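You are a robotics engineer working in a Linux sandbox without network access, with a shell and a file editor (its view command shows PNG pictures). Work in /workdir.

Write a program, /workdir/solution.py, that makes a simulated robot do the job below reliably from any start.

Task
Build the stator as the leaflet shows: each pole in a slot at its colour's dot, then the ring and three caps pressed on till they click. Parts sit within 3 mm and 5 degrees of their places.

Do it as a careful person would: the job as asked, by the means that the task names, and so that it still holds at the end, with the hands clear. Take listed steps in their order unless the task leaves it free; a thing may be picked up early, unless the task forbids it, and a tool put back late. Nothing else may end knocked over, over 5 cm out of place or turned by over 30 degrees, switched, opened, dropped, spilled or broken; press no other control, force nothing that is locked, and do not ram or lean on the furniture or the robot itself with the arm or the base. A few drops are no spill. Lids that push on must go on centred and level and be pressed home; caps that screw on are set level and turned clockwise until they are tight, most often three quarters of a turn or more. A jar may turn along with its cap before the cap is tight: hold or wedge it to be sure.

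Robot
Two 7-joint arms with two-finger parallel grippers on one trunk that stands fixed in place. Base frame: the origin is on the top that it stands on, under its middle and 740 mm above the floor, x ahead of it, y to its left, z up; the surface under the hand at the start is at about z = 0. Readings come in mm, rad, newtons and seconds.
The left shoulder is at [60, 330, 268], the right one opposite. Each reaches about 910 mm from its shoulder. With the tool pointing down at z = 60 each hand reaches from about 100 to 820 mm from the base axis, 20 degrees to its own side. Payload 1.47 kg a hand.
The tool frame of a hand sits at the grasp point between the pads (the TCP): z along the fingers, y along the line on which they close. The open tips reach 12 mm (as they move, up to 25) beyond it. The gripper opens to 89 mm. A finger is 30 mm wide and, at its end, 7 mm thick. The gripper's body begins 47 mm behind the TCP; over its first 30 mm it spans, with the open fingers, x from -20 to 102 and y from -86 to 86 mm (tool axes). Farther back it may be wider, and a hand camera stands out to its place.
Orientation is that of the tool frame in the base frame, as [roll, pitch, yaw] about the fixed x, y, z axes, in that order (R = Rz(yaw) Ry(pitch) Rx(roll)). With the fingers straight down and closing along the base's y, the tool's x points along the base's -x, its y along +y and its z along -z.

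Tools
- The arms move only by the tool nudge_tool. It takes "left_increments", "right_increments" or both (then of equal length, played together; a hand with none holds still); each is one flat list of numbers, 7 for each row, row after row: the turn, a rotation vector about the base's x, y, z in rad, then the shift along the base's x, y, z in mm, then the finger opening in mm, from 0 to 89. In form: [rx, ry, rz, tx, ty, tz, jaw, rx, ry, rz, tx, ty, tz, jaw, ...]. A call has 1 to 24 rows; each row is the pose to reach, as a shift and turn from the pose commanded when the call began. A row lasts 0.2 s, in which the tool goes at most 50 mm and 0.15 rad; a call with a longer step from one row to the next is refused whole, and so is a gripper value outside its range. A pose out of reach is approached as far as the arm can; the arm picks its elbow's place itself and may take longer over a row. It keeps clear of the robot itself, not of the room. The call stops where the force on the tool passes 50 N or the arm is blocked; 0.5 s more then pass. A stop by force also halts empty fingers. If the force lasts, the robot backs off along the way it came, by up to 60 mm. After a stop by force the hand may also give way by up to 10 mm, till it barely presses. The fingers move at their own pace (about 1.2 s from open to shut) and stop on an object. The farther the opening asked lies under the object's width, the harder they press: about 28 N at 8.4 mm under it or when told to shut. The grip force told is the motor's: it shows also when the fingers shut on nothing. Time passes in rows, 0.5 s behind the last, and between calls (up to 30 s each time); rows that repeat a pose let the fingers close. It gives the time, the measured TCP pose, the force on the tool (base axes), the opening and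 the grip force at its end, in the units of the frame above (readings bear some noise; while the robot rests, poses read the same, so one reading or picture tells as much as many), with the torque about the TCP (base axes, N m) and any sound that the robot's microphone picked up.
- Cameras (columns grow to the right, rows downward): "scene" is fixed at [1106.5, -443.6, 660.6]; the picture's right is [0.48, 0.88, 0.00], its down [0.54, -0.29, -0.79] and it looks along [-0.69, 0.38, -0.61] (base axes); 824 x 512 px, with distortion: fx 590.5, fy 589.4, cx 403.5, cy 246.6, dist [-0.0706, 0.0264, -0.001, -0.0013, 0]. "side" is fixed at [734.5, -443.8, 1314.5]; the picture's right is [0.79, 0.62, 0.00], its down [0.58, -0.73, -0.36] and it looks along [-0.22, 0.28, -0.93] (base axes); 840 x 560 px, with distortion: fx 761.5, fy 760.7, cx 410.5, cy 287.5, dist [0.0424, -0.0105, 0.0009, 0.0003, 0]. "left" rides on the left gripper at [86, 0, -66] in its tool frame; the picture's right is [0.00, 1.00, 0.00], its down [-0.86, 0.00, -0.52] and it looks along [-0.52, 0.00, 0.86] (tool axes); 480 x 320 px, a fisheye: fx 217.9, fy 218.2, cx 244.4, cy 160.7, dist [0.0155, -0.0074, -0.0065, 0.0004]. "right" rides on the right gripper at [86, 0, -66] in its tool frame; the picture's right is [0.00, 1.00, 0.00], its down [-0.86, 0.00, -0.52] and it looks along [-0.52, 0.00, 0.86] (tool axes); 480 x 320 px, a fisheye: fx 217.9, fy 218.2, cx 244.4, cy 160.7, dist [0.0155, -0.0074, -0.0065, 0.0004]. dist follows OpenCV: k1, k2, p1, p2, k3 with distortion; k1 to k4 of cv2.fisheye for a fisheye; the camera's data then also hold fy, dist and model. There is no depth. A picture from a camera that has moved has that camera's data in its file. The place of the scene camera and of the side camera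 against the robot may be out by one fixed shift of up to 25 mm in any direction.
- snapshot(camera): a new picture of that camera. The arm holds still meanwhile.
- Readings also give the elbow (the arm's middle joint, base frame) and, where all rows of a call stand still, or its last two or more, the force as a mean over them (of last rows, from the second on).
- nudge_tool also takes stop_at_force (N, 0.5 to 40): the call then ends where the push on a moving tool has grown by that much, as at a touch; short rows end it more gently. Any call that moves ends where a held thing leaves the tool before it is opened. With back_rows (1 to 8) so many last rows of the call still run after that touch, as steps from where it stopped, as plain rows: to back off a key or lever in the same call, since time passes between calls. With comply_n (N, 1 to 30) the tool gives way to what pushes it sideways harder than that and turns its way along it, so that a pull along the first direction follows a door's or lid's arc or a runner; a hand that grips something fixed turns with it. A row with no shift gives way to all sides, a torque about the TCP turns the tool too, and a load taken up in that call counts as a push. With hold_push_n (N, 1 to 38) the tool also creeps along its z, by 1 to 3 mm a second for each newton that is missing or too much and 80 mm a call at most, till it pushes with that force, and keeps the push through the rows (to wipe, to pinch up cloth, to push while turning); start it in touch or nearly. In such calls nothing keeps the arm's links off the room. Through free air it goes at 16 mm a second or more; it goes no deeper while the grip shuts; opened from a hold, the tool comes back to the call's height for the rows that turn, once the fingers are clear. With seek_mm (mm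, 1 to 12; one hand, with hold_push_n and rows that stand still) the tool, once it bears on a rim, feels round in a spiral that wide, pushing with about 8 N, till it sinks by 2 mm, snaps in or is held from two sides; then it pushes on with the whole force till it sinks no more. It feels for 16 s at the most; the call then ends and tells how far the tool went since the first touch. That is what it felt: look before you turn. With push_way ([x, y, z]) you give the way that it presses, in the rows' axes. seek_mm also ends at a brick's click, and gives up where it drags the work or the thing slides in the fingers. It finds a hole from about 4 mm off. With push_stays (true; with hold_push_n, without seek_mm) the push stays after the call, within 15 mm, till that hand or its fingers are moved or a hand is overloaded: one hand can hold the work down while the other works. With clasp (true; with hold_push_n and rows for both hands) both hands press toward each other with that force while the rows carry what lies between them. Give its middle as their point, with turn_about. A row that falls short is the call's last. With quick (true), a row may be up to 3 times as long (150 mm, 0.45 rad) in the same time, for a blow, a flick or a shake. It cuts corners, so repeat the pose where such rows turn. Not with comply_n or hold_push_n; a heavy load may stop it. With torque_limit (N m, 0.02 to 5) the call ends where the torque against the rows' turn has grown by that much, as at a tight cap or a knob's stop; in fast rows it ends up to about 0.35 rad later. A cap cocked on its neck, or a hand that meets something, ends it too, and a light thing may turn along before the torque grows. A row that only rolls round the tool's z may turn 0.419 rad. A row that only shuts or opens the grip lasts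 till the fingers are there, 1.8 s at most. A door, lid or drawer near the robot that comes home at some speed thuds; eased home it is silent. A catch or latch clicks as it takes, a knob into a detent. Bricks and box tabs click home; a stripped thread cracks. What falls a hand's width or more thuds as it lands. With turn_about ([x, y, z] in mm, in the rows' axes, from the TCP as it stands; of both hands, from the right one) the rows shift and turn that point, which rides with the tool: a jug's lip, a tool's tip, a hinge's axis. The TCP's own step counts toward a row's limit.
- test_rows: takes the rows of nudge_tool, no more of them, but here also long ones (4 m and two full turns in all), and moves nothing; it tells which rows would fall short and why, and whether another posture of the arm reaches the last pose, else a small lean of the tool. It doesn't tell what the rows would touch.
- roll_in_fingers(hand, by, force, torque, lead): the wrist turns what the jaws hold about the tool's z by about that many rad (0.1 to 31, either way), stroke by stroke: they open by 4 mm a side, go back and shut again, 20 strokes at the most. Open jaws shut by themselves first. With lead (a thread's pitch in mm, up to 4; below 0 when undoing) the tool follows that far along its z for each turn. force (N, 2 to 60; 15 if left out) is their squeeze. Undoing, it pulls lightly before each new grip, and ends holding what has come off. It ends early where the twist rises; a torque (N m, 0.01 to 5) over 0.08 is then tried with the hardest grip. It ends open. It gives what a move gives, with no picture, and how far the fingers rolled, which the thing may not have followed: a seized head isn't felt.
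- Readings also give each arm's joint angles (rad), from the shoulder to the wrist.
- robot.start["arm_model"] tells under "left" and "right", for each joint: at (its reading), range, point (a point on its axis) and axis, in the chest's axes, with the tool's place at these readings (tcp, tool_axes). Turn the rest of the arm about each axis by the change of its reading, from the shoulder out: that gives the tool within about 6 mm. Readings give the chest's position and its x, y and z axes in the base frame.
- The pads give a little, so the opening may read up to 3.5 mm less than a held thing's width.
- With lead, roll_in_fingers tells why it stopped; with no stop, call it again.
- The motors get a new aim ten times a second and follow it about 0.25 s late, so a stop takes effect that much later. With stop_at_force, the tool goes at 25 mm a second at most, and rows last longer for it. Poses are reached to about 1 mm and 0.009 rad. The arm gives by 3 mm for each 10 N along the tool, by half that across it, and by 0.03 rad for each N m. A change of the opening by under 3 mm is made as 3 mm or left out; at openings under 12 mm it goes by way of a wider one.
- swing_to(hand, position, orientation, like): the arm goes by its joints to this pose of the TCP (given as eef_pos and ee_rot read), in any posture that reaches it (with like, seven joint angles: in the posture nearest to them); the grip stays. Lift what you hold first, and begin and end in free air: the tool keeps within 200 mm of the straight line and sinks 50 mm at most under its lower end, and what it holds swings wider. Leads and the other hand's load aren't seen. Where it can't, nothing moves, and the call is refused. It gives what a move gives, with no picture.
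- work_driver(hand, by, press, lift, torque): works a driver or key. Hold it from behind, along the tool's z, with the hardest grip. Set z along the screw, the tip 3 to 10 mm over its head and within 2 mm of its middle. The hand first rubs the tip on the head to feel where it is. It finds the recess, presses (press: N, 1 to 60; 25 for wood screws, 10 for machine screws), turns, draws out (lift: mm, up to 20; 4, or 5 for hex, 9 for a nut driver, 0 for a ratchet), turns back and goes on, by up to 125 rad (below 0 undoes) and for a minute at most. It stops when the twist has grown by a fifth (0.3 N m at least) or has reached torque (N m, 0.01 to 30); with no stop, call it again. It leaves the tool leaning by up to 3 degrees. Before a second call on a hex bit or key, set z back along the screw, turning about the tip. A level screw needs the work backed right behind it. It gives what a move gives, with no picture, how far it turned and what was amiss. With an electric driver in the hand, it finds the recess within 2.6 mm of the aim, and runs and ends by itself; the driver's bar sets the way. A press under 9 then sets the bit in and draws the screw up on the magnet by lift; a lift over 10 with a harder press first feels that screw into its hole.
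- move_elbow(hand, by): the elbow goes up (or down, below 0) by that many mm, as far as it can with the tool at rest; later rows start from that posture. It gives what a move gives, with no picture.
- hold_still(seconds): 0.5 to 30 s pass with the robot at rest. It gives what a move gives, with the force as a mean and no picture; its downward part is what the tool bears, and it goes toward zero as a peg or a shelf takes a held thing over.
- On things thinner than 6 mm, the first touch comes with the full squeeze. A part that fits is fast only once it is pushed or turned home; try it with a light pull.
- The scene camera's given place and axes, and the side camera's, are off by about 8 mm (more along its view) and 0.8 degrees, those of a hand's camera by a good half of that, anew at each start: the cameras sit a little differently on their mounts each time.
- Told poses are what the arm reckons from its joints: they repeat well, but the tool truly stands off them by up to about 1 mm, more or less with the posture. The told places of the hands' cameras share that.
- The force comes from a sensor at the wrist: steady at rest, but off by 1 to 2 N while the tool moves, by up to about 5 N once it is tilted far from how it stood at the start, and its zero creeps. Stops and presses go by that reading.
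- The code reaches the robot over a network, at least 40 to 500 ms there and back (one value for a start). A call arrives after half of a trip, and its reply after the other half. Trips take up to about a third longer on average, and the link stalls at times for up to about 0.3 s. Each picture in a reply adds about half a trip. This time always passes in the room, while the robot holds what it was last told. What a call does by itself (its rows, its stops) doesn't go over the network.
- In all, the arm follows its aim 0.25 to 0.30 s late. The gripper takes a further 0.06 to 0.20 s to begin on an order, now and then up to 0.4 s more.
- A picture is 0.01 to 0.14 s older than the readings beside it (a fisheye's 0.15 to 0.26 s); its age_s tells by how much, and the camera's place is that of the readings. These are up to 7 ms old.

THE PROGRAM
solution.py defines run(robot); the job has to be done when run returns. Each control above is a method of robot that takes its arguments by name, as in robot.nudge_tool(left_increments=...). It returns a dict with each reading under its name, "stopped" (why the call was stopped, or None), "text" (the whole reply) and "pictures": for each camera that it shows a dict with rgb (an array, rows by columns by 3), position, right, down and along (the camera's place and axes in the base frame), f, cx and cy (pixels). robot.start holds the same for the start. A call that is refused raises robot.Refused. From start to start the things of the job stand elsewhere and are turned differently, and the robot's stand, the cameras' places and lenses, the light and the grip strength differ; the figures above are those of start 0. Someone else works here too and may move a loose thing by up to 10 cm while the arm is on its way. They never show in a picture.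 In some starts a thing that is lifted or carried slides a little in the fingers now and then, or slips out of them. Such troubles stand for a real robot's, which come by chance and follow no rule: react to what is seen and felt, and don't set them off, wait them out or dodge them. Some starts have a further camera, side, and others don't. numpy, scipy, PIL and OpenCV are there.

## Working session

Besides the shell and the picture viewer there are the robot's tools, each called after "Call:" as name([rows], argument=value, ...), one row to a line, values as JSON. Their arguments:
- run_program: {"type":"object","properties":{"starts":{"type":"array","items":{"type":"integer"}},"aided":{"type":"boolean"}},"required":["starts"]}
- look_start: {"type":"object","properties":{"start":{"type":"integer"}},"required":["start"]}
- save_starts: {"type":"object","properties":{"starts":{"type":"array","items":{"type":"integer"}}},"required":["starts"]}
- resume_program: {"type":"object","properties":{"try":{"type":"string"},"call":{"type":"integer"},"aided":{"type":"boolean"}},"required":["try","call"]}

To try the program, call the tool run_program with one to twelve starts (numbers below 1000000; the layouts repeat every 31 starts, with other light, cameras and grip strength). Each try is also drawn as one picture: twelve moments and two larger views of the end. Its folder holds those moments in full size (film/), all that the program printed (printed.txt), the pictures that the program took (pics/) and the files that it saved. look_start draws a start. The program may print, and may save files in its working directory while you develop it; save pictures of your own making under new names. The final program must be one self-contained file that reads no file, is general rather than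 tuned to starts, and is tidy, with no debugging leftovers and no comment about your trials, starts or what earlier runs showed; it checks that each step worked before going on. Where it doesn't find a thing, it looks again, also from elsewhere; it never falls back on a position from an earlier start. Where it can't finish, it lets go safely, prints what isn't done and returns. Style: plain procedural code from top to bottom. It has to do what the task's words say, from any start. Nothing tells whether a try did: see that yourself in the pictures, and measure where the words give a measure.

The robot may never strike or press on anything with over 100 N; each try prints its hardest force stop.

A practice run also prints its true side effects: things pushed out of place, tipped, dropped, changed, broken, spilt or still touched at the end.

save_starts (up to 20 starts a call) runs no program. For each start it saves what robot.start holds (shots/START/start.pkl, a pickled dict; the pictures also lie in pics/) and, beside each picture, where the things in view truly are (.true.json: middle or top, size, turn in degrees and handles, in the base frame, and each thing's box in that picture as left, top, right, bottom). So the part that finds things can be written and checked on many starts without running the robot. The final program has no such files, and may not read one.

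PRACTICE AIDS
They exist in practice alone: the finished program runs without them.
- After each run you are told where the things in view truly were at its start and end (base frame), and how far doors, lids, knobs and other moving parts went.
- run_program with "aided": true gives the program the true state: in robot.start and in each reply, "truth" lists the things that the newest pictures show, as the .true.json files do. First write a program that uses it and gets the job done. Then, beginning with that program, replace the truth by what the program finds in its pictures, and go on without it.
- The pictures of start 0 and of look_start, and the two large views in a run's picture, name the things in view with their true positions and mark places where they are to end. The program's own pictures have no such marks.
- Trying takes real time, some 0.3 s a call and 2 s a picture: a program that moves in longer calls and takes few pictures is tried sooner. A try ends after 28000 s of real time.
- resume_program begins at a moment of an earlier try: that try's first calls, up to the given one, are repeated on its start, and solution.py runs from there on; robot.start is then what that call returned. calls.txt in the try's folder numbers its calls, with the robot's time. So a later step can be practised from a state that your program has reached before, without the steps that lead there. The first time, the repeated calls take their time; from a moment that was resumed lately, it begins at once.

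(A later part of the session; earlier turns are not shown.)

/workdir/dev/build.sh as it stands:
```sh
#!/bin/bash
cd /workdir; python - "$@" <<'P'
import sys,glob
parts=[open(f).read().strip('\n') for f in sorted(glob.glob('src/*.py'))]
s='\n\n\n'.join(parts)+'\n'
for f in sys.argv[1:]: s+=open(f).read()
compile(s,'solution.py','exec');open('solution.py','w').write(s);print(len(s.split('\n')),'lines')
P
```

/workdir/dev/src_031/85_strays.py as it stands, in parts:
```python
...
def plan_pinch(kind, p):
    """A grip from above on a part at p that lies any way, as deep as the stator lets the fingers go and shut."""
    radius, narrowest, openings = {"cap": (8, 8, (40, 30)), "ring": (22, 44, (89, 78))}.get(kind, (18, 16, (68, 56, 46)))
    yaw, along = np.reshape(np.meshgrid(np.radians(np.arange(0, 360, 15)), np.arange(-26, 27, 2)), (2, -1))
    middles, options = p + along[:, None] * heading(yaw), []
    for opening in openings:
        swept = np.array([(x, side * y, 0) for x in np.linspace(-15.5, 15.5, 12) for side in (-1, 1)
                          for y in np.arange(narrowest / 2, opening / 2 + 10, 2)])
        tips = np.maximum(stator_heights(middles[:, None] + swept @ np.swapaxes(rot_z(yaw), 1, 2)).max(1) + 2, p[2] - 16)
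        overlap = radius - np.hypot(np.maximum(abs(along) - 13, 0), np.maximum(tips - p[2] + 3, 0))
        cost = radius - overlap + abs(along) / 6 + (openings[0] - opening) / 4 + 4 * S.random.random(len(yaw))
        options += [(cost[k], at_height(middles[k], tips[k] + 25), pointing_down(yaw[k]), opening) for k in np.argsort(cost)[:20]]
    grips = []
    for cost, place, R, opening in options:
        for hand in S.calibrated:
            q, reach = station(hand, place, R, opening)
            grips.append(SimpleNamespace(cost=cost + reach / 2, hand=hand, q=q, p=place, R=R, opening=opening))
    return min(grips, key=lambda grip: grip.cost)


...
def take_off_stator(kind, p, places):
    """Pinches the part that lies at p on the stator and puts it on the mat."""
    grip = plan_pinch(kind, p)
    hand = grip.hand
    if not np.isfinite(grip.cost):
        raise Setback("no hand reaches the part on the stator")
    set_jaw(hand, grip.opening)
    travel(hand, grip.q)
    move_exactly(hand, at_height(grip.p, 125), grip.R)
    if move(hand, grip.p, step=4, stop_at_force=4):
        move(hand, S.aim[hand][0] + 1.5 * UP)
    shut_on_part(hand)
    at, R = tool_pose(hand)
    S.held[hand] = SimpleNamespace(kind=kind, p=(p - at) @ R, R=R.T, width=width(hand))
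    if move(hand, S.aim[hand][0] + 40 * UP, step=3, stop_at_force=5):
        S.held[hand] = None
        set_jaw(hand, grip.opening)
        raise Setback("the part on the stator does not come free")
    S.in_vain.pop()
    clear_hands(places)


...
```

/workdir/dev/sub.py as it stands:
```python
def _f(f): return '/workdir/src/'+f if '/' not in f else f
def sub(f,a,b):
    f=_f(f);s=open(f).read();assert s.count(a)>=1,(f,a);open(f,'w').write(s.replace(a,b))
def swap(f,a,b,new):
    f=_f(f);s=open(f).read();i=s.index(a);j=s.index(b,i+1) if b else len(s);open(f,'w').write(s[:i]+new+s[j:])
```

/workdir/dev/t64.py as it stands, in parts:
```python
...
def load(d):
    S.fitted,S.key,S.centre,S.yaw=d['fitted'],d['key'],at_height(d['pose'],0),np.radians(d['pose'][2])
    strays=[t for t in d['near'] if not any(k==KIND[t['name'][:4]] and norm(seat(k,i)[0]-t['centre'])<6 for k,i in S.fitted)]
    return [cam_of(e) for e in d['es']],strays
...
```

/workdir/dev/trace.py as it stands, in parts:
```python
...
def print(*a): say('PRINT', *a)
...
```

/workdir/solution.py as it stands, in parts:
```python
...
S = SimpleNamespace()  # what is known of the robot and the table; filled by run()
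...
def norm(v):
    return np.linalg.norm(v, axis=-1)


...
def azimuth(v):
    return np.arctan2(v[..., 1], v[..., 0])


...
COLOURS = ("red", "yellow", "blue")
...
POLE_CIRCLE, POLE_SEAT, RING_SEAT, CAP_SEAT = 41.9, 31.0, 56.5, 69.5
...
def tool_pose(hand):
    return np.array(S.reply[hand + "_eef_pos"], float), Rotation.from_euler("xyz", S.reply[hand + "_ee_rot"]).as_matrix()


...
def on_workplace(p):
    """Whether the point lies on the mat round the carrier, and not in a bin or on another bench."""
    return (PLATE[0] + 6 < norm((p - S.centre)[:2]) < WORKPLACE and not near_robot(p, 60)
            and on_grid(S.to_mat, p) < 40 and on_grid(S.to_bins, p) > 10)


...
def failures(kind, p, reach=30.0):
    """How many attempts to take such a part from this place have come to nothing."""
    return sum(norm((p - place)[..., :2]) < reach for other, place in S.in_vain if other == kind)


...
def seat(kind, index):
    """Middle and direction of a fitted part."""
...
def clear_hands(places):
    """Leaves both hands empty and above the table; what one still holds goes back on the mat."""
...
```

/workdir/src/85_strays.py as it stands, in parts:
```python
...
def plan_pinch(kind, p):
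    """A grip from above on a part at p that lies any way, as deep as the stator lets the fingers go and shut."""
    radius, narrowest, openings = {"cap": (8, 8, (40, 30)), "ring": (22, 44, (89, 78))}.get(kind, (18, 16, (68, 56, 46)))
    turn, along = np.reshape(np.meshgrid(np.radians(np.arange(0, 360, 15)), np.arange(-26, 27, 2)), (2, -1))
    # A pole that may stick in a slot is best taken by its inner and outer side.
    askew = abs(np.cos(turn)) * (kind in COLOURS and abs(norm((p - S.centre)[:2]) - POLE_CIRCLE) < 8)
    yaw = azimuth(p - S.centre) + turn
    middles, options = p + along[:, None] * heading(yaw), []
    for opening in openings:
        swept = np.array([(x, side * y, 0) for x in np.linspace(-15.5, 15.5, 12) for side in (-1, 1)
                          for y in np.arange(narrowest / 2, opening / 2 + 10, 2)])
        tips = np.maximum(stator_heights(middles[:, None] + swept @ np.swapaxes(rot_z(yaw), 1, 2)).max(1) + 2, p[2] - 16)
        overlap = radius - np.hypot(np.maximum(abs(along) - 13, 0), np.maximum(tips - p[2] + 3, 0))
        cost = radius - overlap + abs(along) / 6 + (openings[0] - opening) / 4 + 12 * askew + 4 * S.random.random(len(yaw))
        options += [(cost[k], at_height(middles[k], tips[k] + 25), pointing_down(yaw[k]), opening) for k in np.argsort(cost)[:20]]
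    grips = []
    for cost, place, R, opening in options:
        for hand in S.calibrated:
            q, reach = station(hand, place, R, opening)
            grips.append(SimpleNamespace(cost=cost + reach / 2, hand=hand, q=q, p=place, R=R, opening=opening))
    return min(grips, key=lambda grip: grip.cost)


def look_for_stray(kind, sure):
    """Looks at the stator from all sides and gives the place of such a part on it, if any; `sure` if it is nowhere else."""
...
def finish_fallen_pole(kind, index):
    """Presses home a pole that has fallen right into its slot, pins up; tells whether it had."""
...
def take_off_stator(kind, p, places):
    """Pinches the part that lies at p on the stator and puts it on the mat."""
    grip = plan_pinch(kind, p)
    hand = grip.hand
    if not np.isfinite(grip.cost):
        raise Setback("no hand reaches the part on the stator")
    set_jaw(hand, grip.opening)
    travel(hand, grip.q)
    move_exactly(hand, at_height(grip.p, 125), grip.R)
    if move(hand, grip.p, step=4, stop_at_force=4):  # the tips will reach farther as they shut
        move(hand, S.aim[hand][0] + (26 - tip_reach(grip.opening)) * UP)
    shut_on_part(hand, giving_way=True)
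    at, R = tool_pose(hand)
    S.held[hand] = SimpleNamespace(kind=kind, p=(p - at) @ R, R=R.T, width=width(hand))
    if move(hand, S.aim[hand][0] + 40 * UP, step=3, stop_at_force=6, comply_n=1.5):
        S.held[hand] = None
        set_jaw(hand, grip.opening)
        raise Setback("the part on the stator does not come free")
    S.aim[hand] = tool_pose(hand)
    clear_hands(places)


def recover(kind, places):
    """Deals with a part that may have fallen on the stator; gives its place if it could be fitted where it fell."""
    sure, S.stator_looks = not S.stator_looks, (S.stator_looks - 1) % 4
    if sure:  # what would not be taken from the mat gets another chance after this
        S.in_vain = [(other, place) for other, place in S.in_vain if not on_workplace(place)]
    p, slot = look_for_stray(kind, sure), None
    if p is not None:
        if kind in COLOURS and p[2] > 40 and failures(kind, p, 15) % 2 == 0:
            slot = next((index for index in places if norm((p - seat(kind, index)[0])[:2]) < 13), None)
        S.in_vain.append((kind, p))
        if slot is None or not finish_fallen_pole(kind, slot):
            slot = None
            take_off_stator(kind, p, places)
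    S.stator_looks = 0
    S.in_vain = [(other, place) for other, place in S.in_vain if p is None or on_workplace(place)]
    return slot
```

Call:
run_program(starts=[9,14], aided=true)

```text
start 9: the program ran to its end; ended at 933 s after 541 calls; force stops 0; side effects: none; picture: runs/033_start9/film.png
truly, at the start (base frame, mm): stator carrier middle [415.0, -120.0, 32.0], turned 92.0 degrees; red stator pole middle [284.0, -83.0, 19.0], turned -40.0 degrees; yellow stator pole middle [692.0, -58.0, 19.0], turned 177.0 degrees; blue stator pole middle [207.0, -99.0, 19.0], turned -62.0 degrees; red stator pole middle [585.0, 23.0, 19.0], turned -129.0 degrees; yellow stator pole middle [343.0, 138.0, 19.0], turned -142.0 degrees; blue stator pole middle [559.0, -59.0, 19.0], turned 153.0 degrees; red stator pole middle [303.0, 60.0, 19.0], turned -61.0 degrees; yellow stator pole middle [427.0, 71.0, 19.0], turned -95.0 degrees; blue stator pole middle [718.0, 71.0, 19.0], turned -140.0 degrees; connection ring middle [160.0, 29.0, 14.0], turned -107.0 degrees; masking cap middle [626.0, 143.0, 9.0], turned 31.0 degrees; masking cap middle [770.0, 74.0, 9.0], turned -86.0 degrees; masking cap middle [613.0, 105.0, 9.0], turned -54.0 degrees; stator leaflet middle [526.0, 323.0, 133.0], turned -10.0 degrees
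truly, at the end (base frame, mm): stator carrier middle [411.0, -116.0, 32.0], turned 89.0 degrees; red stator pole middle [453.0, -117.0, 31.0], turned -1.0 degrees; yellow stator pole middle [300.0, 20.0, 19.0], turned 119.0 degrees; blue stator pole middle [207.0, -99.0, 19.0], turned -62.0 degrees; red stator pole middle [392.0, -80.0, 31.0], turned 118.0 degrees; yellow stator pole middle [373.0, -100.0, 31.0], turned 153.0 degrees; blue stator pole middle [559.0, -59.0, 19.0], turned 153.0 degrees; red stator pole middle [390.0, -152.0, 31.0], turned -121.0 degrees; yellow stator pole middle [418.0, -157.0, 31.0], turned -81.0 degrees; blue stator pole middle [718.0, 71.0, 19.0], turned -140.0 degrees; connection ring middle [160.0, 29.0, 14.0], turned -107.0 degrees; masking cap middle [626.0, 143.0, 9.0], turned 31.0 degrees; masking cap middle [770.0, 74.0, 9.0], turned -86.0 degrees; masking cap middle [613.0, 105.0, 9.0], turned -54.0 degrees; stator leaflet middle [526.0, 323.0, 133.0], turned -10.0 degrees
calls 541 pics 110 cpu 104 10 prints; RINT Not done, as the time is up: yellow pole, blue pole, blue pole, blue pole, ring, cap, cap, cap.

start 14: the program ran to its end; ended at 981 s after 578 calls; force stops 0; side effects: none; picture: runs/033_start14/film.png
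truly, at the start (base frame, mm): stator carrier middle [261.0, 224.0, 32.0], turned 4.0 degrees; red stator pole middle [213.0, 349.0, 19.0], turned -108.0 degrees; yellow stator pole middle [328.0, 82.0, 19.0], turned 78.0 degrees; blue stator pole middle [324.0, 418.0, 19.0], turned -106.0 degrees; red stator pole middle [419.0, 139.0, 19.0], turned -146.0 degrees; yellow stator pole middle [488.0, 201.0, 19.0], turned 6.0 degrees; blue stator pole middle [210.0, 44.0, 19.0], turned -43.0 degrees; red stator pole middle [279.0, 526.0, 19.0], turned -57.0 degrees; yellow stator pole middle [449.0, 278.0, 19.0], turned 165.0 degrees; blue stator pole middle [384.0, 80.0, 19.0], turned 5.0 degrees; connection ring middle [468.0, 416.0, 14.0], turned -81.0 degrees; masking cap middle [404.0, -47.0, 9.0], turned -23.0 degrees; masking cap middle [420.0, -104.0, 9.0], turned -144.0 degrees; masking cap middle [472.0, 80.0, 9.0], turned 10.0 degrees; stator leaflet middle [653.0, 269.0, 133.0], turned -98.0 degrees
truly, at the end (base frame, mm): stator carrier middle [262.0, 216.0, 32.0], turned 0.0 degrees; red stator pole middle [262.0, 174.0, 31.0], turned -91.0 degrees; yellow stator pole middle [221.0, 209.0, 31.0], turned -170.0 degrees; blue stator pole middle [324.0, 418.0, 19.0], turned -106.0 degrees; red stator pole middle [226.0, 237.0, 31.0], turned 149.0 degrees; yellow stator pole middle [280.0, 21.0, 19.0], turned -141.0 degrees; blue stator pole middle [210.0, 44.0, 19.0], turned -43.0 degrees; red stator pole middle [298.0, 237.0, 31.0], turned 31.0 degrees; yellow stator pole middle [289.0, 184.0, 31.0], turned -50.0 degrees; blue stator pole middle [384.0, 80.0, 19.0], turned 5.0 degrees; connection ring middle [468.0, 416.0, 14.0], turned -81.0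 degrees; masking cap middle [404.0, -47.0, 9.0], turned -23.0 degrees; masking cap middle [420.0, -104.0, 9.0], turned -144.0 degrees; masking cap middle [472.0, 80.0, 9.0], turned 10.0 degrees; stator leaflet middle [653.0, 269.0, 133.0], turned -98.0 degrees
calls 574 pics 109 cpu 119 11 prints;  568 set_down right [280.  20.   0.] cost 43.8
```

```bash
cd /workdir; for r in runs/033*; do echo $r; grep -v "locate_c\|match_part\|REFUSED\|pick_up\|calib\|survey\|injected" $r/trace.txt | cut -c1-170 | awk '/shut_on_part [^-]/{l=$0;next} /shut_on_part -> \{\}/{next} /shut_on_part ->/{print l} {print}' | head -70; done
```

```text
runs/033_start14
  51 PRINT Measuring with the left hand: the left arm cannot swing there (it found no way there; nothing moved).
 126 set_down left [ 320. -120.    0.] cost 9.4
 164 INJECT red slot 7
 168    lies ['red [263, 182, 31]y-88t0'] [261.  224.3   0. ]
 186 find_stray -> red [263.6 181.6  43. ] votes 0.70 views 4 red [263, 182, 31]y-88t0
 186 finish_fallen_pole 7
 195 finish_fallen_pole -> Truered [263, 182, 31]y-88t0
 195 install -> ==== red 7 clock 323.3 cpu 51
 225 INJECT red slot 4
 229    lies ['red [263, 183, 31]y-88t0', 'red [224, 243, 31]y152t0'] [261.4 224.3   0. ]
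 247 find_stray -> red [223.5 244.   43. ] votes 0.69 views 4 red [224, 243, 31]y152t0
 247 finish_fallen_pole 4
 256 finish_fallen_pole -> Truered [224, 243, 31]y152t0
 256 install -> ==== red 4 clock 426.5 cpu 61
 297 INJECT red slot 1
 301    lies ['red [263, 183, 31]y-88t0', 'red [224, 243, 31]y152t0', 'red [295, 247, 31]y34t0'] [260.1 223.6   0. ]
 328 find_stray -> red [296.  249.1  43. ] votes 0.67 views 4 red [295, 247, 31]y34t0
 328 finish_fallen_pole 1
 337 finish_fallen_pole -> Truered [295, 247, 31]y34t0
 337 install -> ==== red 1 clock 552.0 cpu 71
 365 INJECT yellow slot 5
 369    lies ['yell[220, 215, 31]y-167t0'] [261.3 224.1   0. ]
 387 find_stray -> yellow [218.5 214.1  47. ] votes 0.70 views 4 yell[220, 215, 31]y-167t0
 387 finish_fallen_pole 5
 396 finish_fallen_pole -> Trueyell[220, 215, 31]y-167t0
 396 install -> ==== yellow 5 clock 654.7 cpu 80
 432 INJECT yellow slot 8
 436    lies ['yell[220, 215, 31]y-167t0', 'yell[290, 193, 39]y-46t8'] [260.1 223.4   0. ]
 465 find_stray -> yellow [293.9 191.7  51. ] votes 0.73 views 4 yell[290, 193, 39]y-46t8
 465 finish_fallen_pole 8
 469 finish_fallen_pole -> Falseyell[290, 193, 39]y-46t8
 469 plan_pinch -> right cost 9.2 [296.7 194.6  69. ] open 46
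 474 shut_on_part [296.5 194.3  68.9] [3.142, 0.0, -2.347] [0.2, 0.0, 0.4]
 475 shut_on_part -> {'giving_way': True} 37.3 [295.  195.9  69.4] [3.142, 0.0, -2.347] [-1.2, 0.4, 0.6]
 476 LIFT True [295.  195.9  69.1] [3.141, 0.0, -2.349] [0.0, 0.9, 0.4] 37.3
 477 PRINT yellow pole: the part on the stator does not come free; trying again.
 497 find_stray -> yellow [293.7 191.7  51. ] votes 0.64 views 4 yell[290, 193, 39]y-46t7
 497 plan_pinch -> right cost 8.5 [298.  195.9  69. ] open 46
 501 shut_on_part [298.  196.1  69.2] [3.14, -0.002, 0.785] [0.1, 0.2, 0.5]
 502 shut_on_part -> {'giving_way': True} 37.3 [296.5 197.5  69.7] [-3.14, -0.002, 0.786] [-2.2, 1.3, 0.4]
 503 LIFT True [296.4 197.2  69.6] [-3.14, 0.0, 0.784] [-1.9, 0.0, 0.7] 37.3
 504 PRINT yellow pole: the part on the stator does not come free; trying again.
 523 find_stray -> yellow [293.6 176.3  47. ] votes 0.60 views 4 yell[290, 193, 39]y-46t7
 523 plan_pinch -> right cost 1.4 [293.6 176.3  69. ] open 68
 527 shut_on_part [293.2 176.2  69.3] [-3.14, -0.005, 0.073] [-0.3, 0.0, 0.5]
 528 shut_on_part -> {'giving_way': True} 38.1 [292.8 181.1  73.5] [-3.14, 0.0, 0.077] [-0.4, 0.5, 1.2]
 529 LIFT True [292.9 181.   72.7] [3.142, 0.0, 0.077] [0.4, 1.5, -1.4] 38.1
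 530 PRINT yellow pole: the part on the stator does not come free; trying again.
 567 PRINT yellow pole: the part does not go in; trying again.
 567 PRINT Not done, as the time is up: yellow pole, yellow pole, blue pole, blue pole, blue pole, ring, cap, cap, cap.
 568 set_down right [280.  20.   0.] cost 43.8
runs/033_start9
  99 INJECT red slot 0
 103    lies ['red [457, -119, 31]y2t0'] [ 415.6 -120.1    0. ]
 123 find_stray -> red [ 458.7 -120.6   43. ] votes 0.70 views 4 red [457, -119, 31]y2t0
 123 finish_fallen_pole 0
 132 finish_fallen_pole -> Truered [457, -119, 31]y2t0
 132 install -> ==== red 0 clock 214.2 cpu 33
 160 INJECT red slot 6
 164    lies ['red [457, -118, 31]y2t0', 'red [396, -157, 31]y-117t0'] [ 416.4 -120.9    0. ]
 179 find_stray -> red [ 396.  -157.3   43. ] votes 0.68 views 4 red [396, -157, 31]y-117t0
 179 finish_fallen_pole 6
 189 finish_fallen_pole -> Truered [396, -157, 31]y-117t0
 189 install -> ==== red 6 clock 306.0 cpu 42
 216 INJECT red slot 3
 220    lies ['red [457, -118, 31]y2t0', 'red [393, -85, 31]y121t0', 'red [396, -157, 31]y-117t0'] [ 415.8 -119.7    0. ]
 239 find_stray -> red [394.  -83.3  43. ] votes 0.69 views 4 red [393, -85, 31]y121t0
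 239 finish_fallen_pole 3
 247 finish_fallen_pole -> Truered [393, -85, 31]y121t0
 247 install -> ==== red 3 clock 405.2 cpu 51
 273 INJECT yellow slot 7
 277    lies ['yell[424, -162, 39]y-78t7'] [ 416.6 -120.9    0. ]
 295 find_stray -> yellow [ 426.5 -165.5   51. ] votes 0.73 views 4 yell[424, -162, 39]y-78t7
 295 finish_fallen_pole 7
 299 finish_fallen_pole -> Falseyell[424, -162, 39]y-78t7
 299 plan_pinch -> left cost 8.3 [ 434.3 -163.8   69. ] open 46
 307 shut_on_part [ 434.3 -163.7   68.9] [3.142, -0.002, -2.929] [0.0, 0.2, -0.1]
 308 shut_on_part -> {'giving_way': True} 36.7 [ 433.9 -161.4   69.4] [3.138, 0.002, -2.929] [0.1, 0.8, 0.0]
 309 LIFT False [ 433.8 -161.3  109.7] [3.136, 0.0, -2.929] [-0.1, 0.2, -1.5] 36.7
 310 set_down left [500. 140.   0.] cost 3.9
 350 install -> ==== yellow 7 clock 590.8 cpu 71
 374 INJECT yellow slot 4
 378    lies ['yell[375, -108, 37]y162t7', 'yell[424, -161, 31]y-78t0'] [ 416.7 -120.9    0. ]
 397 find_stray -> yellow [ 373.6 -107.9   51. ] votes 0.72 views 4 yell[375, -108, 37]y162t7
 397 finish_fallen_pole 4
 404 finish_fallen_pole -> Falseyell[375, -108, 37]y162t7
 404 plan_pinch -> left cost 8.4 [ 370.6 -117.4   69. ] open 46
 414 PRINT yellow pole: the fingers shut on nothing; trying again.
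 433 find_stray -> yellow [ 374.4 -108.6   47. ] votes 0.63 views 4 yell[376, -108, 31]y162t0
 433 plan_pinch -> right cost 11.4 [ 370.1 -112.7   69. ] open 56
 438 shut_on_part [ 370.3 -113.    69. ] [-3.14, 0.002, 0.759] [-0.2, -0.4, -1.1]
 439 shut_on_part -> {'giving_way': True} 29.2 [ 369.2 -112.5   69.2] [-3.14, -0.004, 0.79] [-0.3, -1.2, -1.0]
 440 LIFT True [ 367.8 -113.3   69.3] [-3.138, 0.001, 0.796] [-2.3, -2.0, -0.9] 29.2
 441 PRINT yellow pole: the part on the stator does not come free; trying again.
 461 find_stray -> yellow [363.  -97.1  43. ] votes 0.58 views 4 yell[375, -107, 31]y156t0
 461 plan_pinch -> left cost 2.3 [357.4 -99.1  52. ] open 68
 467 shut_on_part [357.7 -98.2  52.4] [3.137, -0.002, -2.8] [-0.5, 0.5, 0.3]
 468 shut_on_part -> {'giving_way': True} 37.4 [ 358.1 -101.3   55.1] [-3.138, 0.002, -2.802] [-0.5, 0.2, 0.7]
 469 LIFT True [ 357.8 -100.4   54.9] [-3.14, 0.0, -2.8] [-1.2, 1.8, 0.8] 37.1
 470 PRINT yellow pole: the part on the stator does not come free; trying again.
 507 PRINT yellow pole: the part does not go in; trying again.
 508 set_down right [300.  20.   0.] cost 3.1
 530 find_stray -> yellow [377.5 -92.   47. ] votes 0.66 views 4 yell[373, -100, 31]y153t0
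 530 finish_fallen_pole 4
 538 finish_fallen_pole -> Trueyell[373, -100, 31]y153t0
 538 install -> ==== yellow 4 clock 926.7 cpu 102
 538 PRINT Not done, as the time is up: yellow pole, blue pole, blue pole, blue pole, ring, cap, cap, cap.
```

```bash
cd /workdir; cat > /tmp/e.py <<'E'
exec(open('dev/sub.py').read())
sub('src/85_strays.py', '''    turn, along = np.reshape(np.meshgrid(np.radians(np.arange(0, 360, 15)), np.arange(-26, 27, 2)), (2, -1))
    # A pole that may stick in a slot is best taken by its inner and outer side.
    askew = abs(np.cos(turn)) * (kind in COLOURS and abs(norm((p - S.centre)[:2]) - POLE_CIRCLE) < 8)
    yaw = azimuth(p - S.centre) + turn
''', '''    yaw, along = np.reshape(np.meshgrid(np.radians(np.arange(0, 360, 15)), np.arange(-26, 27, 2)), (2, -1))
''')
sub('src/85_strays.py', " + 12 * askew", "")
sub('src/85_strays.py', "step=3, stop_at_force=6, comply_n=1.5):", "step=3, stop_at_force=5):")
sub('src/85_strays.py', '''    S.aim[hand] = tool_pose(hand)
    clear_hands(places)
''', '''    clear_hands(places)
''')
swap('src/85_strays.py', '    p, slot = look_for_stray', None, '''    p, slot = look_for_stray(kind, sure), None
    if p is not None:
        if kind in COLOURS and p[2] > 40 and failures(kind, p, 15) % 3 < 2:
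            slot = next((index for index in places if norm((p - seat(kind, index)[0])[:2]) < 17), None)
        S.in_vain.append((kind, p))
        if slot is None or not finish_fallen_pole(kind, slot):
            slot = None
            take_off_stator(kind, p, places)
        S.in_vain = [(other, place) for other, place in S.in_vain if on_workplace(place)]
    S.stator_looks = 0
    return slot
''')
E
python /tmp/e.py; dev/build.sh; python -m pyflakes solution.py 2>/dev/null; grep -n "open(\|pickle\|truth" solution.py; cp -r src dev/src_034; ls runs | sed 's/.*start//' | sort -n | uniq | tr '\n' ' '; ls shots | sort -n | tr '\n' ' '
```

```text
1874 lines
0 1 2 3 4 5 6 7 8 9 10 11 12 13 14 15 17 18 19 20 22 23 24 26 27 29 0 1 2 3 4 5 6 7 8 9 10 11 12 13 14 15 16 17 18 19 20 21 22 23 24 25 26 27 28 29 30 
```

Call:
run_program(starts=[1001,1002,1003,1004,1005,1006,1007,1008])

```text
start 1001: the program ran to its end; ended at 983 s after 547 calls; force stops 0; side effects: none; picture: runs/034_start1001/film.png
truly, at the start (base frame, mm): stator carrier middle [415.0, -120.0, 32.0], turned 92.0 degrees; red stator pole middle [284.0, -83.0, 19.0], turned -40.0 degrees; yellow stator pole middle [692.0, -58.0, 19.0], turned 177.0 degrees; blue stator pole middle [207.0, -99.0, 19.0], turned -62.0 degrees; red stator pole middle [585.0, 23.0, 19.0], turned -129.0 degrees; yellow stator pole middle [343.0, 138.0, 19.0], turned -142.0 degrees; blue stator pole middle [559.0, -59.0, 19.0], turned 153.0 degrees; red stator pole middle [303.0, 60.0, 19.0], turned -61.0 degrees; yellow stator pole middle [427.0, 71.0, 19.0], turned -95.0 degrees; blue stator pole middle [718.0, 71.0, 19.0], turned -140.0 degrees; connection ring middle [160.0, 29.0,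 14.0], turned -107.0 degrees; masking cap middle [626.0, 143.0, 9.0], turned 31.0 degrees; masking cap middle [770.0, 74.0, 9.0], turned -86.0 degrees; masking cap middle [613.0, 105.0, 9.0], turned -54.0 degrees; stator leaflet middle [526.0, 323.0, 133.0], turned -10.0 degrees
truly, at the end (base frame, mm): stator carrier middle [416.0, -121.0, 32.0], turned 92.0 degrees; red stator pole middle [458.0, -119.0, 31.0], turned 2.0 degrees; yellow stator pole middle [447.0, -93.0, 31.0], turned 41.0 degrees; blue stator pole middle [449.0, -146.0, 31.0], turned -38.0 degrees; red stator pole middle [393.0, -86.0, 31.0], turned 122.0 degrees; yellow stator pole middle [376.0, -108.0, 31.0], turned 162.0 degrees; blue stator pole middle [377.0, -136.0, 31.0], turned -158.0 degrees; red stator pole middle [396.0, -158.0, 31.0], turned -118.0 degrees; yellow stator pole middle [424.0, -161.0, 31.0], turned -78.0 degrees; blue stator pole middle [422.0, -80.0, 31.0], turned 81.0 degrees; connection ring middle [416.0, -121.0, 57.0], turned 92.0 degrees; masking cap middle [426.0, -137.0, 70.0], turned 72.0 degrees; masking cap middle [425.0, -104.0, 70.0], turned -106.0 degrees; masking cap middle [397.0, -121.0, 70.0], turned 42.0 degrees; stator leaflet middle [526.0, 323.0, 133.0], turned -10.0 degrees
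blue pole: stopped in row 4 (left hand): the held thing left the tool; the commanded pose is now the measured one; trying again.
The stator is built.

start 1002: the program ran to its end; ended at 1369 s after 838 calls; force stops 0; side effects: none; picture: runs/034_start1002/film.png
truly, at the start (base frame, mm): stator carrier middle [360.0, -266.0, 32.0], turned -62.0 degrees; red stator pole middle [200.0, -386.0, 19.0], turned -28.0 degrees; yellow stator pole middle [457.0, -432.0, 19.0], turned 141.0 degrees; blue stator pole middle [258.0, -56.0, 19.0], turned -176.0 degrees; red stator pole middle [505.0, -372.0, 19.0], turned 142.0 degrees; yellow stator pole middle [450.0, -122.0, 19.0], turned -94.0 degrees; blue stator pole middle [335.0, -444.0, 19.0], turned 55.0 degrees; red stator pole middle [156.0, -23.0, 19.0], turned -150.0 degrees; yellow stator pole middle [256.0, -180.0, 19.0], turned -41.0 degrees; blue stator pole middle [597.0, -280.0, 19.0], turned -44.0 degrees; connection ring middle [362.0, -33.0, 14.0], turned -154.0 degrees; masking cap middle [600.0, -382.0, 9.0], turned 115.0 degrees; masking cap middle [680.0, -417.0, 9.0], turned -72.0 degrees; masking cap middle [539.0, -310.0, 9.0], turned 148.0 degrees; stator leaflet middle [571.0, 24.0, 133.0], turned -40.0 degrees
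truly, at the end (base frame, mm): stator carrier middle [358.0, -265.0, 32.0], turned -61.0 degrees; red stator pole middle [359.0, -222.0, 31.0], turned 89.0 degrees; yellow stator pole middle [343.0, -304.0, 31.0], turned -112.0 degrees; blue stator pole middle [372.0, -304.0, 31.0], turned -72.0 degrees; red stator pole middle [322.0, -285.0, 31.0], turned -151.0 degrees; yellow stator pole middle [399.0, -258.0, 31.0], turned 10.0 degrees; blue stator pole middle [386.0, -234.0, 31.0], turned 48.0 degrees; red stator pole middle [394.0, -286.0, 31.0], turned -30.0 degrees; yellow stator pole middle [332.0, -233.0, 31.0], turned 130.0 degrees; blue stator pole middle [318.0, -257.0, 31.0], turned 168.0 degrees; connection ring middle [358.0, -265.0, 57.0], turned -61.0 degrees; masking cap middle [342.0, -255.0, 70.0], turned 3.0 degrees; masking cap middle [358.0, -284.0, 70.0], turned 10.0 degrees; masking cap middle [375.0, -256.0, 70.0], turned 133.0 degrees; stator leaflet middle [571.0, 24.0, 133.0], turned -40.0 degrees
red pole: the right arm has taken another posture than was asked; trying again.
red pole: the right arm has taken another posture than was asked; trying again.
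red pole: stopped (left hand): the held thing left the tool; the commanded pose is now the measured one; trying again.
red pole: stopped in row 5 (left hand): the held thing left the tool; the commanded pose is now the measured one; trying again.
red pole: stopped in row 6 (right hand): the held thing left the tool; the commanded pose is now the measured one; trying again.
yellow pole: the right arm has taken another posture than was asked; trying again.
ring: stopped (left hand): the held thing left the tool; the commanded pose is now the measured one; trying again.
The stator is built.

start 1003: the program ran to its end; ended at 1488 s after 846 calls; force stops 0; side effects: none; picture: runs/034_start1003/film.png
truly, at the start (base frame, mm): stator carrier middle [373.0, 302.0, 32.0], turned 153.0 degrees; red stator pole middle [143.0, 420.0, 19.0], turned -56.0 degrees; yellow stator pole middle [247.0, 47.0, 19.0], turned -155.0 degrees; blue stator pole middle [243.0, 448.0, 19.0], turned -174.0 degrees; red stator pole middle [339.0, 131.0, 19.0], turned 177.0 degrees; yellow stator pole middle [464.0, 448.0, 19.0], turned 170.0 degrees; blue stator pole middle [216.0, 217.0, 19.0], turned -62.0 degrees; red stator pole middle [257.0, 560.0, 19.0], turned 91.0 degrees; yellow stator pole middle [361.0, 469.0, 19.0], turned 151.0 degrees; blue stator pole middle [394.0, 91.0, 19.0], turned 96.0 degrees; connection ring middle [380.0, 593.0, 14.0], turned -176.0 degrees; masking cap middle [298.0, 33.0, 9.0], turned -80.0 degrees; masking cap middle [400.0, -10.0, 9.0], turned 48.0 degrees; masking cap middle [486.0, 80.0, 9.0], turned 18.0 degrees; blue stator bench bin middle [705.0, -120.0, 50.0], turned -88.0 degrees; stator leaflet middle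 [638.0, 344.0, 133.0], turned -89.0 degrees
truly, at the end (base frame, mm): stator carrier middle [371.0, 301.0, 32.0], turned 153.0 degrees; red stator pole middle [390.0, 339.0, 31.0], turned 63.0 degrees; yellow stator pole middle [340.0, 273.0, 31.0], turned -140.0 degrees; blue stator pole middle [409.0, 317.0, 31.0], turned 22.0 degrees; red stator pole middle [395.0, 267.0, 31.0], turned -52.0 degrees; yellow stator pole middle [362.0, 342.0, 31.0], turned 103.0 degrees; blue stator pole middle [366.0, 260.0, 31.0], turned -97.0 degrees; red stator pole middle [330.0, 300.0, 31.0], turned -177.0 degrees; yellow stator pole middle [411.0, 289.0, 31.0], turned -17.0 degrees; blue stator pole middle [338.0, 326.0, 31.0], turned 143.0 degrees; connection ring middle [371.0, 301.0, 57.0], turned 154.0 degrees; masking cap middle [390.0, 303.0, 70.0], turned 32.0 degrees; masking cap middle [360.0, 317.0, 70.0], turned 34.0 degrees; masking cap middle [362.0, 284.0, 70.0], turned 1.0 degrees; yellow stator bench bin middle [705.0, -285.0, 50.0], turned -93.0 degrees
yellow pole: stopped in row 6 (left hand): the held thing left the tool; the commanded pose is now the measured one; trying again.
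blue pole: stopped in row 2 (right hand): the held thing left the tool; the commanded pose is now the measured one; trying again.
blue pole: the fingers shut on nothing; trying again.
The stator is built.

start 1004: the program ran to its end; ended at 1059 s after 670 calls; force stops 0; side effects: none; picture: runs/034_start1004/film.png
truly, at the start (base frame, mm): stator carrier middle [363.0, -256.0, 32.0], turned -129.0 degrees; red stator pole middle [187.0, -271.0, 19.0], turned -134.0 degrees; yellow stator pole middle [578.0, -397.0, 19.0], turned -99.0 degrees; blue stator pole middle [143.0, -125.0, 19.0], turned -82.0 degrees; red stator pole middle [504.0, -324.0, 19.0], turned -68.0 degrees; yellow stator pole middle [452.0, -121.0, 19.0], turned 124.0 degrees; blue stator pole middle [244.0, -455.0, 19.0], turned -55.0 degrees; red stator pole middle [211.0, -68.0, 19.0], turned 3.0 degrees; yellow stator pole middle [360.0, -62.0, 19.0], turned 121.0 degrees; blue stator pole middle [629.0, -285.0, 19.0], turned 114.0 degrees; connection ring middle [300.0, -113.0, 14.0], turned -49.0 degrees; masking cap middle [464.0, -523.0, 9.0], turned -113.0 degrees; masking cap middle [588.0, -499.0, 9.0], turned -11.0 degrees; masking cap middle [608.0, -334.0, 9.0], turned 62.0 degrees; stator leaflet middle [545.0, 27.0, 133.0], turned -37.0 degrees
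truly, at the end (base frame, mm): stator carrier middle [363.0, -255.0, 32.0], turned -129.0 degrees; red stator pole middle [331.0, -229.0, 31.0], turned 141.0 degrees; yellow stator pole middle [384.0, -219.0, 31.0], turned 60.0 degrees; blue stator pole middle [356.0, -215.0, 31.0], turned 100.0 degrees; red stator pole middle [403.0, -240.0, 31.0], turned 21.0 degrees; yellow stator pole middle [321.0, -256.0, 31.0], turned 180.0 degrees; blue stator pole middle [403.0, -269.0, 31.0], turned -19.0 degrees; red stator pole middle [356.0, -297.0, 31.0], turned -99.0 degrees; yellow stator pole middle [384.0, -291.0, 31.0], turned -59.0 degrees; blue stator pole middle [332.0, -283.0, 31.0], turned -139.0 degrees; connection ring middle [363.0, -255.0, 57.0], turned -127.0 degrees; masking cap middle [365.0, -237.0, 70.0], turned 23.0 degrees; masking cap middle [345.0, -263.0, 70.0], turned -73.0 degrees; masking cap middle [378.0, -267.0, 70.0], turned 150.0 degrees; stator leaflet middle [545.0, 27.0, 133.0], turned -37.0 degrees
yellow pole: the part is not as it was seen; trying again.
blue pole: the part does not go in; trying again.
The stator is built.

start 1005: the program ran to its end; ended at 1027 s after 610 calls; force stops 0; side effects: none; picture: runs/034_start1005/film.png
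truly, at the start (base frame, mm): stator carrier middle [459.0, -39.0, 32.0], turned -6.0 degrees; red stator pole middle [322.0, 59.0, 19.0], turned -167.0 degrees; yellow stator pole middle [679.0, -3.0, 19.0], turned -63.0 degrees; blue stator pole middle [257.0, -41.0, 19.0], turned -78.0 degrees; red stator pole middle [617.0, 6.0, 19.0], turned -108.0 degrees; yellow stator pole middle [303.0, 148.0, 19.0], turned -170.0 degrees; blue stator pole middle [655.0, -88.0, 19.0], turned -69.0 degrees; red stator pole middle [101.0, 49.0, 19.0], turned -149.0 degrees; yellow stator pole middle [322.0, -111.0, 19.0], turned 87.0 degrees; blue stator pole middle [641.0, 112.0, 19.0], turned 54.0 degrees; connection ring middle [225.0, 79.0, 14.0], turned -34.0 degrees; masking cap middle [754.0, -116.0, 9.0], turned 23.0 degrees; masking cap middle [754.0, 95.0, 9.0], turned -55.0 degrees; masking cap middle [729.0, 227.0, 9.0], turned 60.0 degrees; stator leaflet middle [437.0, 327.0, 133.0], turned -13.0 degrees
truly, at the end (base frame, mm): stator carrier middle [460.0, -39.0, 32.0], turned -6.0 degrees; red stator pole middle [426.0, -14.0, 31.0], turned 144.0 degrees; yellow stator pole middle [484.0, -73.0, 31.0], turned -55.0 degrees; blue stator pole middle [500.0, -50.0, 31.0], turned -14.0 degrees; red stator pole middle [456.0, -80.0, 31.0], turned -95.0 degrees; yellow stator pole middle [418.0, -41.0, 31.0], turned -176.0 degrees; blue stator pole middle [430.0, -68.0, 31.0], turned -134.0 degrees; red stator pole middle [499.0, -22.0, 31.0], turned 23.0 degrees; yellow stator pole middle [478.0, -2.0, 31.0], turned 64.0 degrees; blue stator pole middle [450.0, 2.0, 31.0], turned 103.0 degrees; connection ring middle [460.0, -39.0, 57.0], turned -6.0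 degrees; masking cap middle [442.0, -46.0, 70.0], turned 103.0 degrees; masking cap middle [462.0, -20.0, 70.0], turned -47.0 degrees; masking cap middle [475.0, -50.0, 70.0], turned 79.0 degrees; stator leaflet middle [437.0, 327.0, 133.0], turned -13.0 degrees
cap: the fingers shut on nothing; trying again.
The stator is built.

start 1006: the program ran to its end; ended at 1724 s after 831 calls; force stops 0; side effects: none; picture: runs/034_start1006/film.png
truly, at the start (base frame, mm): stator carrier middle [261.0, 224.0, 32.0], turned 4.0 degrees; red stator pole middle [213.0, 349.0, 19.0], turned -108.0 degrees; yellow stator pole middle [328.0, 82.0, 19.0], turned 78.0 degrees; blue stator pole middle [324.0, 418.0, 19.0], turned -106.0 degrees; red stator pole middle [419.0, 139.0, 19.0], turned -146.0 degrees; yellow stator pole middle [488.0, 201.0, 19.0], turned 6.0 degrees; blue stator pole middle [210.0, 44.0, 19.0], turned -43.0 degrees; red stator pole middle [279.0, 526.0, 19.0], turned -57.0 degrees; yellow stator pole middle [449.0, 278.0, 19.0], turned 165.0 degrees; blue stator pole middle [384.0, 80.0, 19.0], turned 5.0 degrees; connection ring middle [468.0, 416.0, 14.0], turned -81.0 degrees; masking cap middle [404.0, -47.0, 9.0], turned -23.0 degrees; masking cap middle [420.0, -104.0, 9.0], turned -144.0 degrees; masking cap middle [472.0, 80.0, 9.0], turned 10.0 degrees; stator leaflet middle [653.0, 269.0, 133.0], turned -98.0 degrees
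truly, at the end (base frame, mm): stator carrier middle [261.0, 225.0, 32.0], turned 4.0 degrees; red stator pole middle [263.0, 184.0, 31.0], turned -86.0 degrees; yellow stator pole middle [290.0, 195.0, 31.0], turned -47.0 degrees; blue stator pole middle [236.0, 191.0, 31.0], turned -127.0 degrees; red stator pole middle [223.0, 244.0, 31.0], turned 153.0 degrees; yellow stator pole middle [221.0, 215.0, 31.0], turned -166.0 degrees; blue stator pole middle [245.0, 263.0, 31.0], turned 113.0 degrees; red stator pole middle [296.0, 248.0, 31.0], turned 34.0 degrees; yellow stator pole middle [272.0, 265.0, 31.0], turned 75.0 degrees; blue stator pole middle [303.0, 221.0, 31.0], turned -6.0 degrees; connection ring middle [261.0, 225.0, 57.0], turned 2.0 degrees; masking cap middle [278.0, 216.0, 70.0], turned -132.0 degrees; masking cap middle [260.0, 244.0, 70.0], turned -6.0 degrees; masking cap middle [245.0, 215.0, 70.0], turned -89.0 degrees; stator leaflet middle [653.0, 269.0, 133.0], turned -98.0 degrees
red pole: stopped (right hand): the held thing left the tool; the commanded pose is now the measured one; trying again.
red pole: stopped in row 7 (right hand): the held thing left the tool; the commanded pose is now the measured one; trying again.
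red pole: stopped (right hand): the held thing left the tool; the commanded pose is now the measured one; trying again.
ring: the part is not as it was seen; trying again.
The stator is built.

start 1007: the program ran to its end; ended at 1765 s after 1079 calls; force stops 0; side effects: none; picture: runs/034_start1007/film.png
truly, at the start (base frame, mm): stator carrier middle [284.0, 318.0, 32.0], turned 93.0 degrees; red stator pole middle [138.0, 410.0, 19.0], turned -5.0 degrees; yellow stator pole middle [241.0, 122.0, 19.0], turned -27.0 degrees; blue stator pole middle [224.0, 500.0, 19.0], turned -11.0 degrees; red stator pole middle [463.0, 234.0, 19.0], turned -4.0 degrees; yellow stator pole middle [447.0, 443.0, 19.0], turned 17.0 degrees; blue stator pole middle [224.0, 180.0, 19.0], turned 90.0 degrees; red stator pole middle [237.0, 560.0, 19.0], turned -108.0 degrees; yellow stator pole middle [374.0, 433.0, 19.0], turned 15.0 degrees; blue stator pole middle [343.0, 200.0, 19.0], turned -21.0 degrees; connection ring middle [382.0, 538.0, 14.0], turned 26.0 degrees; masking cap middle [322.0, 110.0, 9.0], turned -67.0 degrees; masking cap middle [357.0, -84.0, 9.0], turned -119.0 degrees; masking cap middle [424.0, 37.0, 9.0], turned 130.0 degrees; stator leaflet middle [621.0, 222.0, 133.0], turned -90.0 degrees; blue stator bench bin middle [705.0, -120.0, 50.0], turned -88.0 degrees
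truly, at the end (base frame, mm): stator carrier middle [284.0, 317.0, 32.0], turned 92.0 degrees; red stator pole middle [265.0, 280.0, 31.0], turned -117.0 degrees; yellow stator pole middle [245.0, 330.0, 31.0], turned 162.0 degrees; blue stator pole middle [289.0, 358.0, 31.0], turned 83.0 degrees; red stator pole middle [262.0, 353.0, 31.0], turned 122.0 degrees; yellow stator pole middle [292.0, 276.0, 31.0], turned -78.0 degrees; blue stator pole middle [245.0, 302.0, 31.0], turned -158.0 degrees; red stator pole middle [325.0, 318.0, 31.0], turned 2.0 degrees; yellow stator pole middle [316.0, 345.0, 31.0], turned 41.0 degrees; blue stator pole middle [316.0, 291.0, 31.0], turned -38.0 degrees; connection ring middle [284.0, 317.0, 57.0], turned 92.0 degrees; masking cap middle [294.0, 301.0, 70.0], turned 150.0 degrees; masking cap middle [293.0, 334.0, 70.0], turned 170.0 degrees; masking cap middle [265.0, 316.0, 70.0], turned 84.0 degrees; yellow stator bench bin middle [705.0, -285.0, 50.0], turned -93.0 degrees
red pole: stopped in row 6 (left hand): the held thing left the tool; the commanded pose is now the measured one; trying again.
yellow pole: stopped (right hand): the held thing left the tool; the commanded pose is now the measured one; trying again.
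blue pole: stopped in row 4 (right hand): the held thing left the tool; the commanded pose is now the measured one; trying again.
blue pole: stopped in row 4 (right hand): the held thing left the tool; the commanded pose is now the measured one; trying again.
blue pole: stopped in row 4 (right hand): the held thing left the tool; the commanded pose is now the measured one; trying again.
blue pole: stopped (right hand): the held thing left the tool; the commanded pose is now the measured one; trying again.
The stator is built.

start 1008: the program ran to its end; ended at 1067 s after 639 calls; force stops 0; side effects: none; picture: runs/034_start1008/film.png
truly, at the start (base frame, mm): stator carrier middle [212.0, -38.0, 32.0], turned -81.0 degrees; red stator pole middle [114.0, 98.0, 19.0], turned 45.0 degrees; yellow stator pole middle [339.0, -184.0, 19.0], turned 52.0 degrees; blue stator pole middle [157.0, 197.0, 19.0], turned -163.0 degrees; red stator pole middle [253.0, -165.0, 19.0], turned -77.0 degrees; yellow stator pole middle [337.0, 63.0, 19.0], turned -1.0 degrees; blue stator pole middle [94.0, -169.0, 19.0], turned -167.0 degrees; red stator pole middle [210.0, 288.0, 19.0], turned -127.0 degrees; yellow stator pole middle [215.0, 87.0, 19.0], turned -147.0 degrees; blue stator pole middle [308.0, -288.0, 19.0], turned 30.0 degrees; connection ring middle [338.0, 259.0, 14.0], turned 83.0 degrees; masking cap middle [135.0, -218.0, 9.0], turned -49.0 degrees; masking cap middle [239.0, -336.0, 9.0], turned -63.0 degrees; masking cap middle [389.0, -260.0, 9.0], turned 65.0 degrees; stator leaflet middle [550.0, -38.0, 133.0], turned -85.0 degrees; blue stator bench bin middle [605.0, -470.0, 50.0], turned -88.0 degrees
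truly, at the end (base frame, mm): stator carrier middle [212.0, -38.0, 32.0], turned -81.0 degrees; red stator pole middle [227.0, 1.0, 31.0], turned 69.0 degrees; yellow stator pole middle [253.0, -46.0, 31.0], turned -11.0 degrees; blue stator pole middle [177.0, -17.0, 31.0], turned 149.0 degrees; red stator pole middle [239.0, -70.0, 31.0], turned -50.0 degrees; yellow stator pole middle [185.0, -69.0, 31.0], turned -132.0 degrees; blue stator pole middle [212.0, -80.0, 31.0], turned -91.0 degrees; red stator pole middle [171.0, -45.0, 31.0], turned -171.0 degrees; yellow stator pole middle [199.0, 1.0, 31.0], turned 109.0 degrees; blue stator pole middle [249.0, -19.0, 31.0], turned 27.0 degrees; connection ring middle [212.0, -38.0, 57.0], turned -81.0 degrees; masking cap middle [200.0, -23.0, 70.0], turned -134.0 degrees; masking cap middle [231.0, -35.0, 70.0], turned -6.0 degrees; masking cap middle [205.0, -56.0, 70.0], turned 4.0 degrees; yellow stator bench bin middle [605.0, -635.0, 50.0], turned -93.0 degrees; blue stator bench bin middle [605.0, -470.0, 50.0], turned -88.0 degrees
yellow pole: the left arm cannot swing there (it found no way there; nothing moved); trying again.
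yellow pole: the right arm has taken another posture than was asked; trying again.
yellow pole: the right arm has taken another posture than was asked; trying again.
blue pole: the fingers shut on nothing; trying again.
The stator is built.
```

```bash
cd /workdir; ls runs/034_start1003; ls runs/034_start1003/film runs/034_start1003/pics | head -24; sed -n 1,5p runs/034_start1003/calls.txt | cut -c1-200; python - <<'E'
import pickle
L=pickle.load(open('runs/033_start9/log.pkl','rb'));print(L[-1]['truth'][:2])
E
```

```text
calls.txt
film
film.png
pics
printed.txt
solution.py
runs/034_start1003/film:
00_0s.png
01_48s.png
02_88s.png
03_153s.png
04_223s.png
05_370s.png
06_510s.png
07_737s.png
08_865s.png
09_1070s.png
10_1251s.png
11_1488s.png

runs/034_start1003/pics:
000_left.json
000_left.png
000_right.json
000_right.png
000_scene.json
000_scene.png
000_side.json
000_side.png
003_left.json
1 2.0 s swing_to
2 3.2 s hold_still
3 3.5 s snapshot
4 6.4 s swing_to
5 7.6 s hold_still
[{'name': 'stator carrier', 'centre': [411.0, -116.0, 32.0], 'size': [148.0, 148.0, 64.0], 'yaw': 89.0, 'tilt': 0, 'foot_top_z': [0.0, 64.0]}, {'name': 'red stator pole', 'centre': [453.0, -117.0, 31.0], 'size': [37.0, 35.0, 38.0], 'yaw': -1.0, 'tilt': 0, 'foot_top_z': [12.0, 50.0]}]
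```

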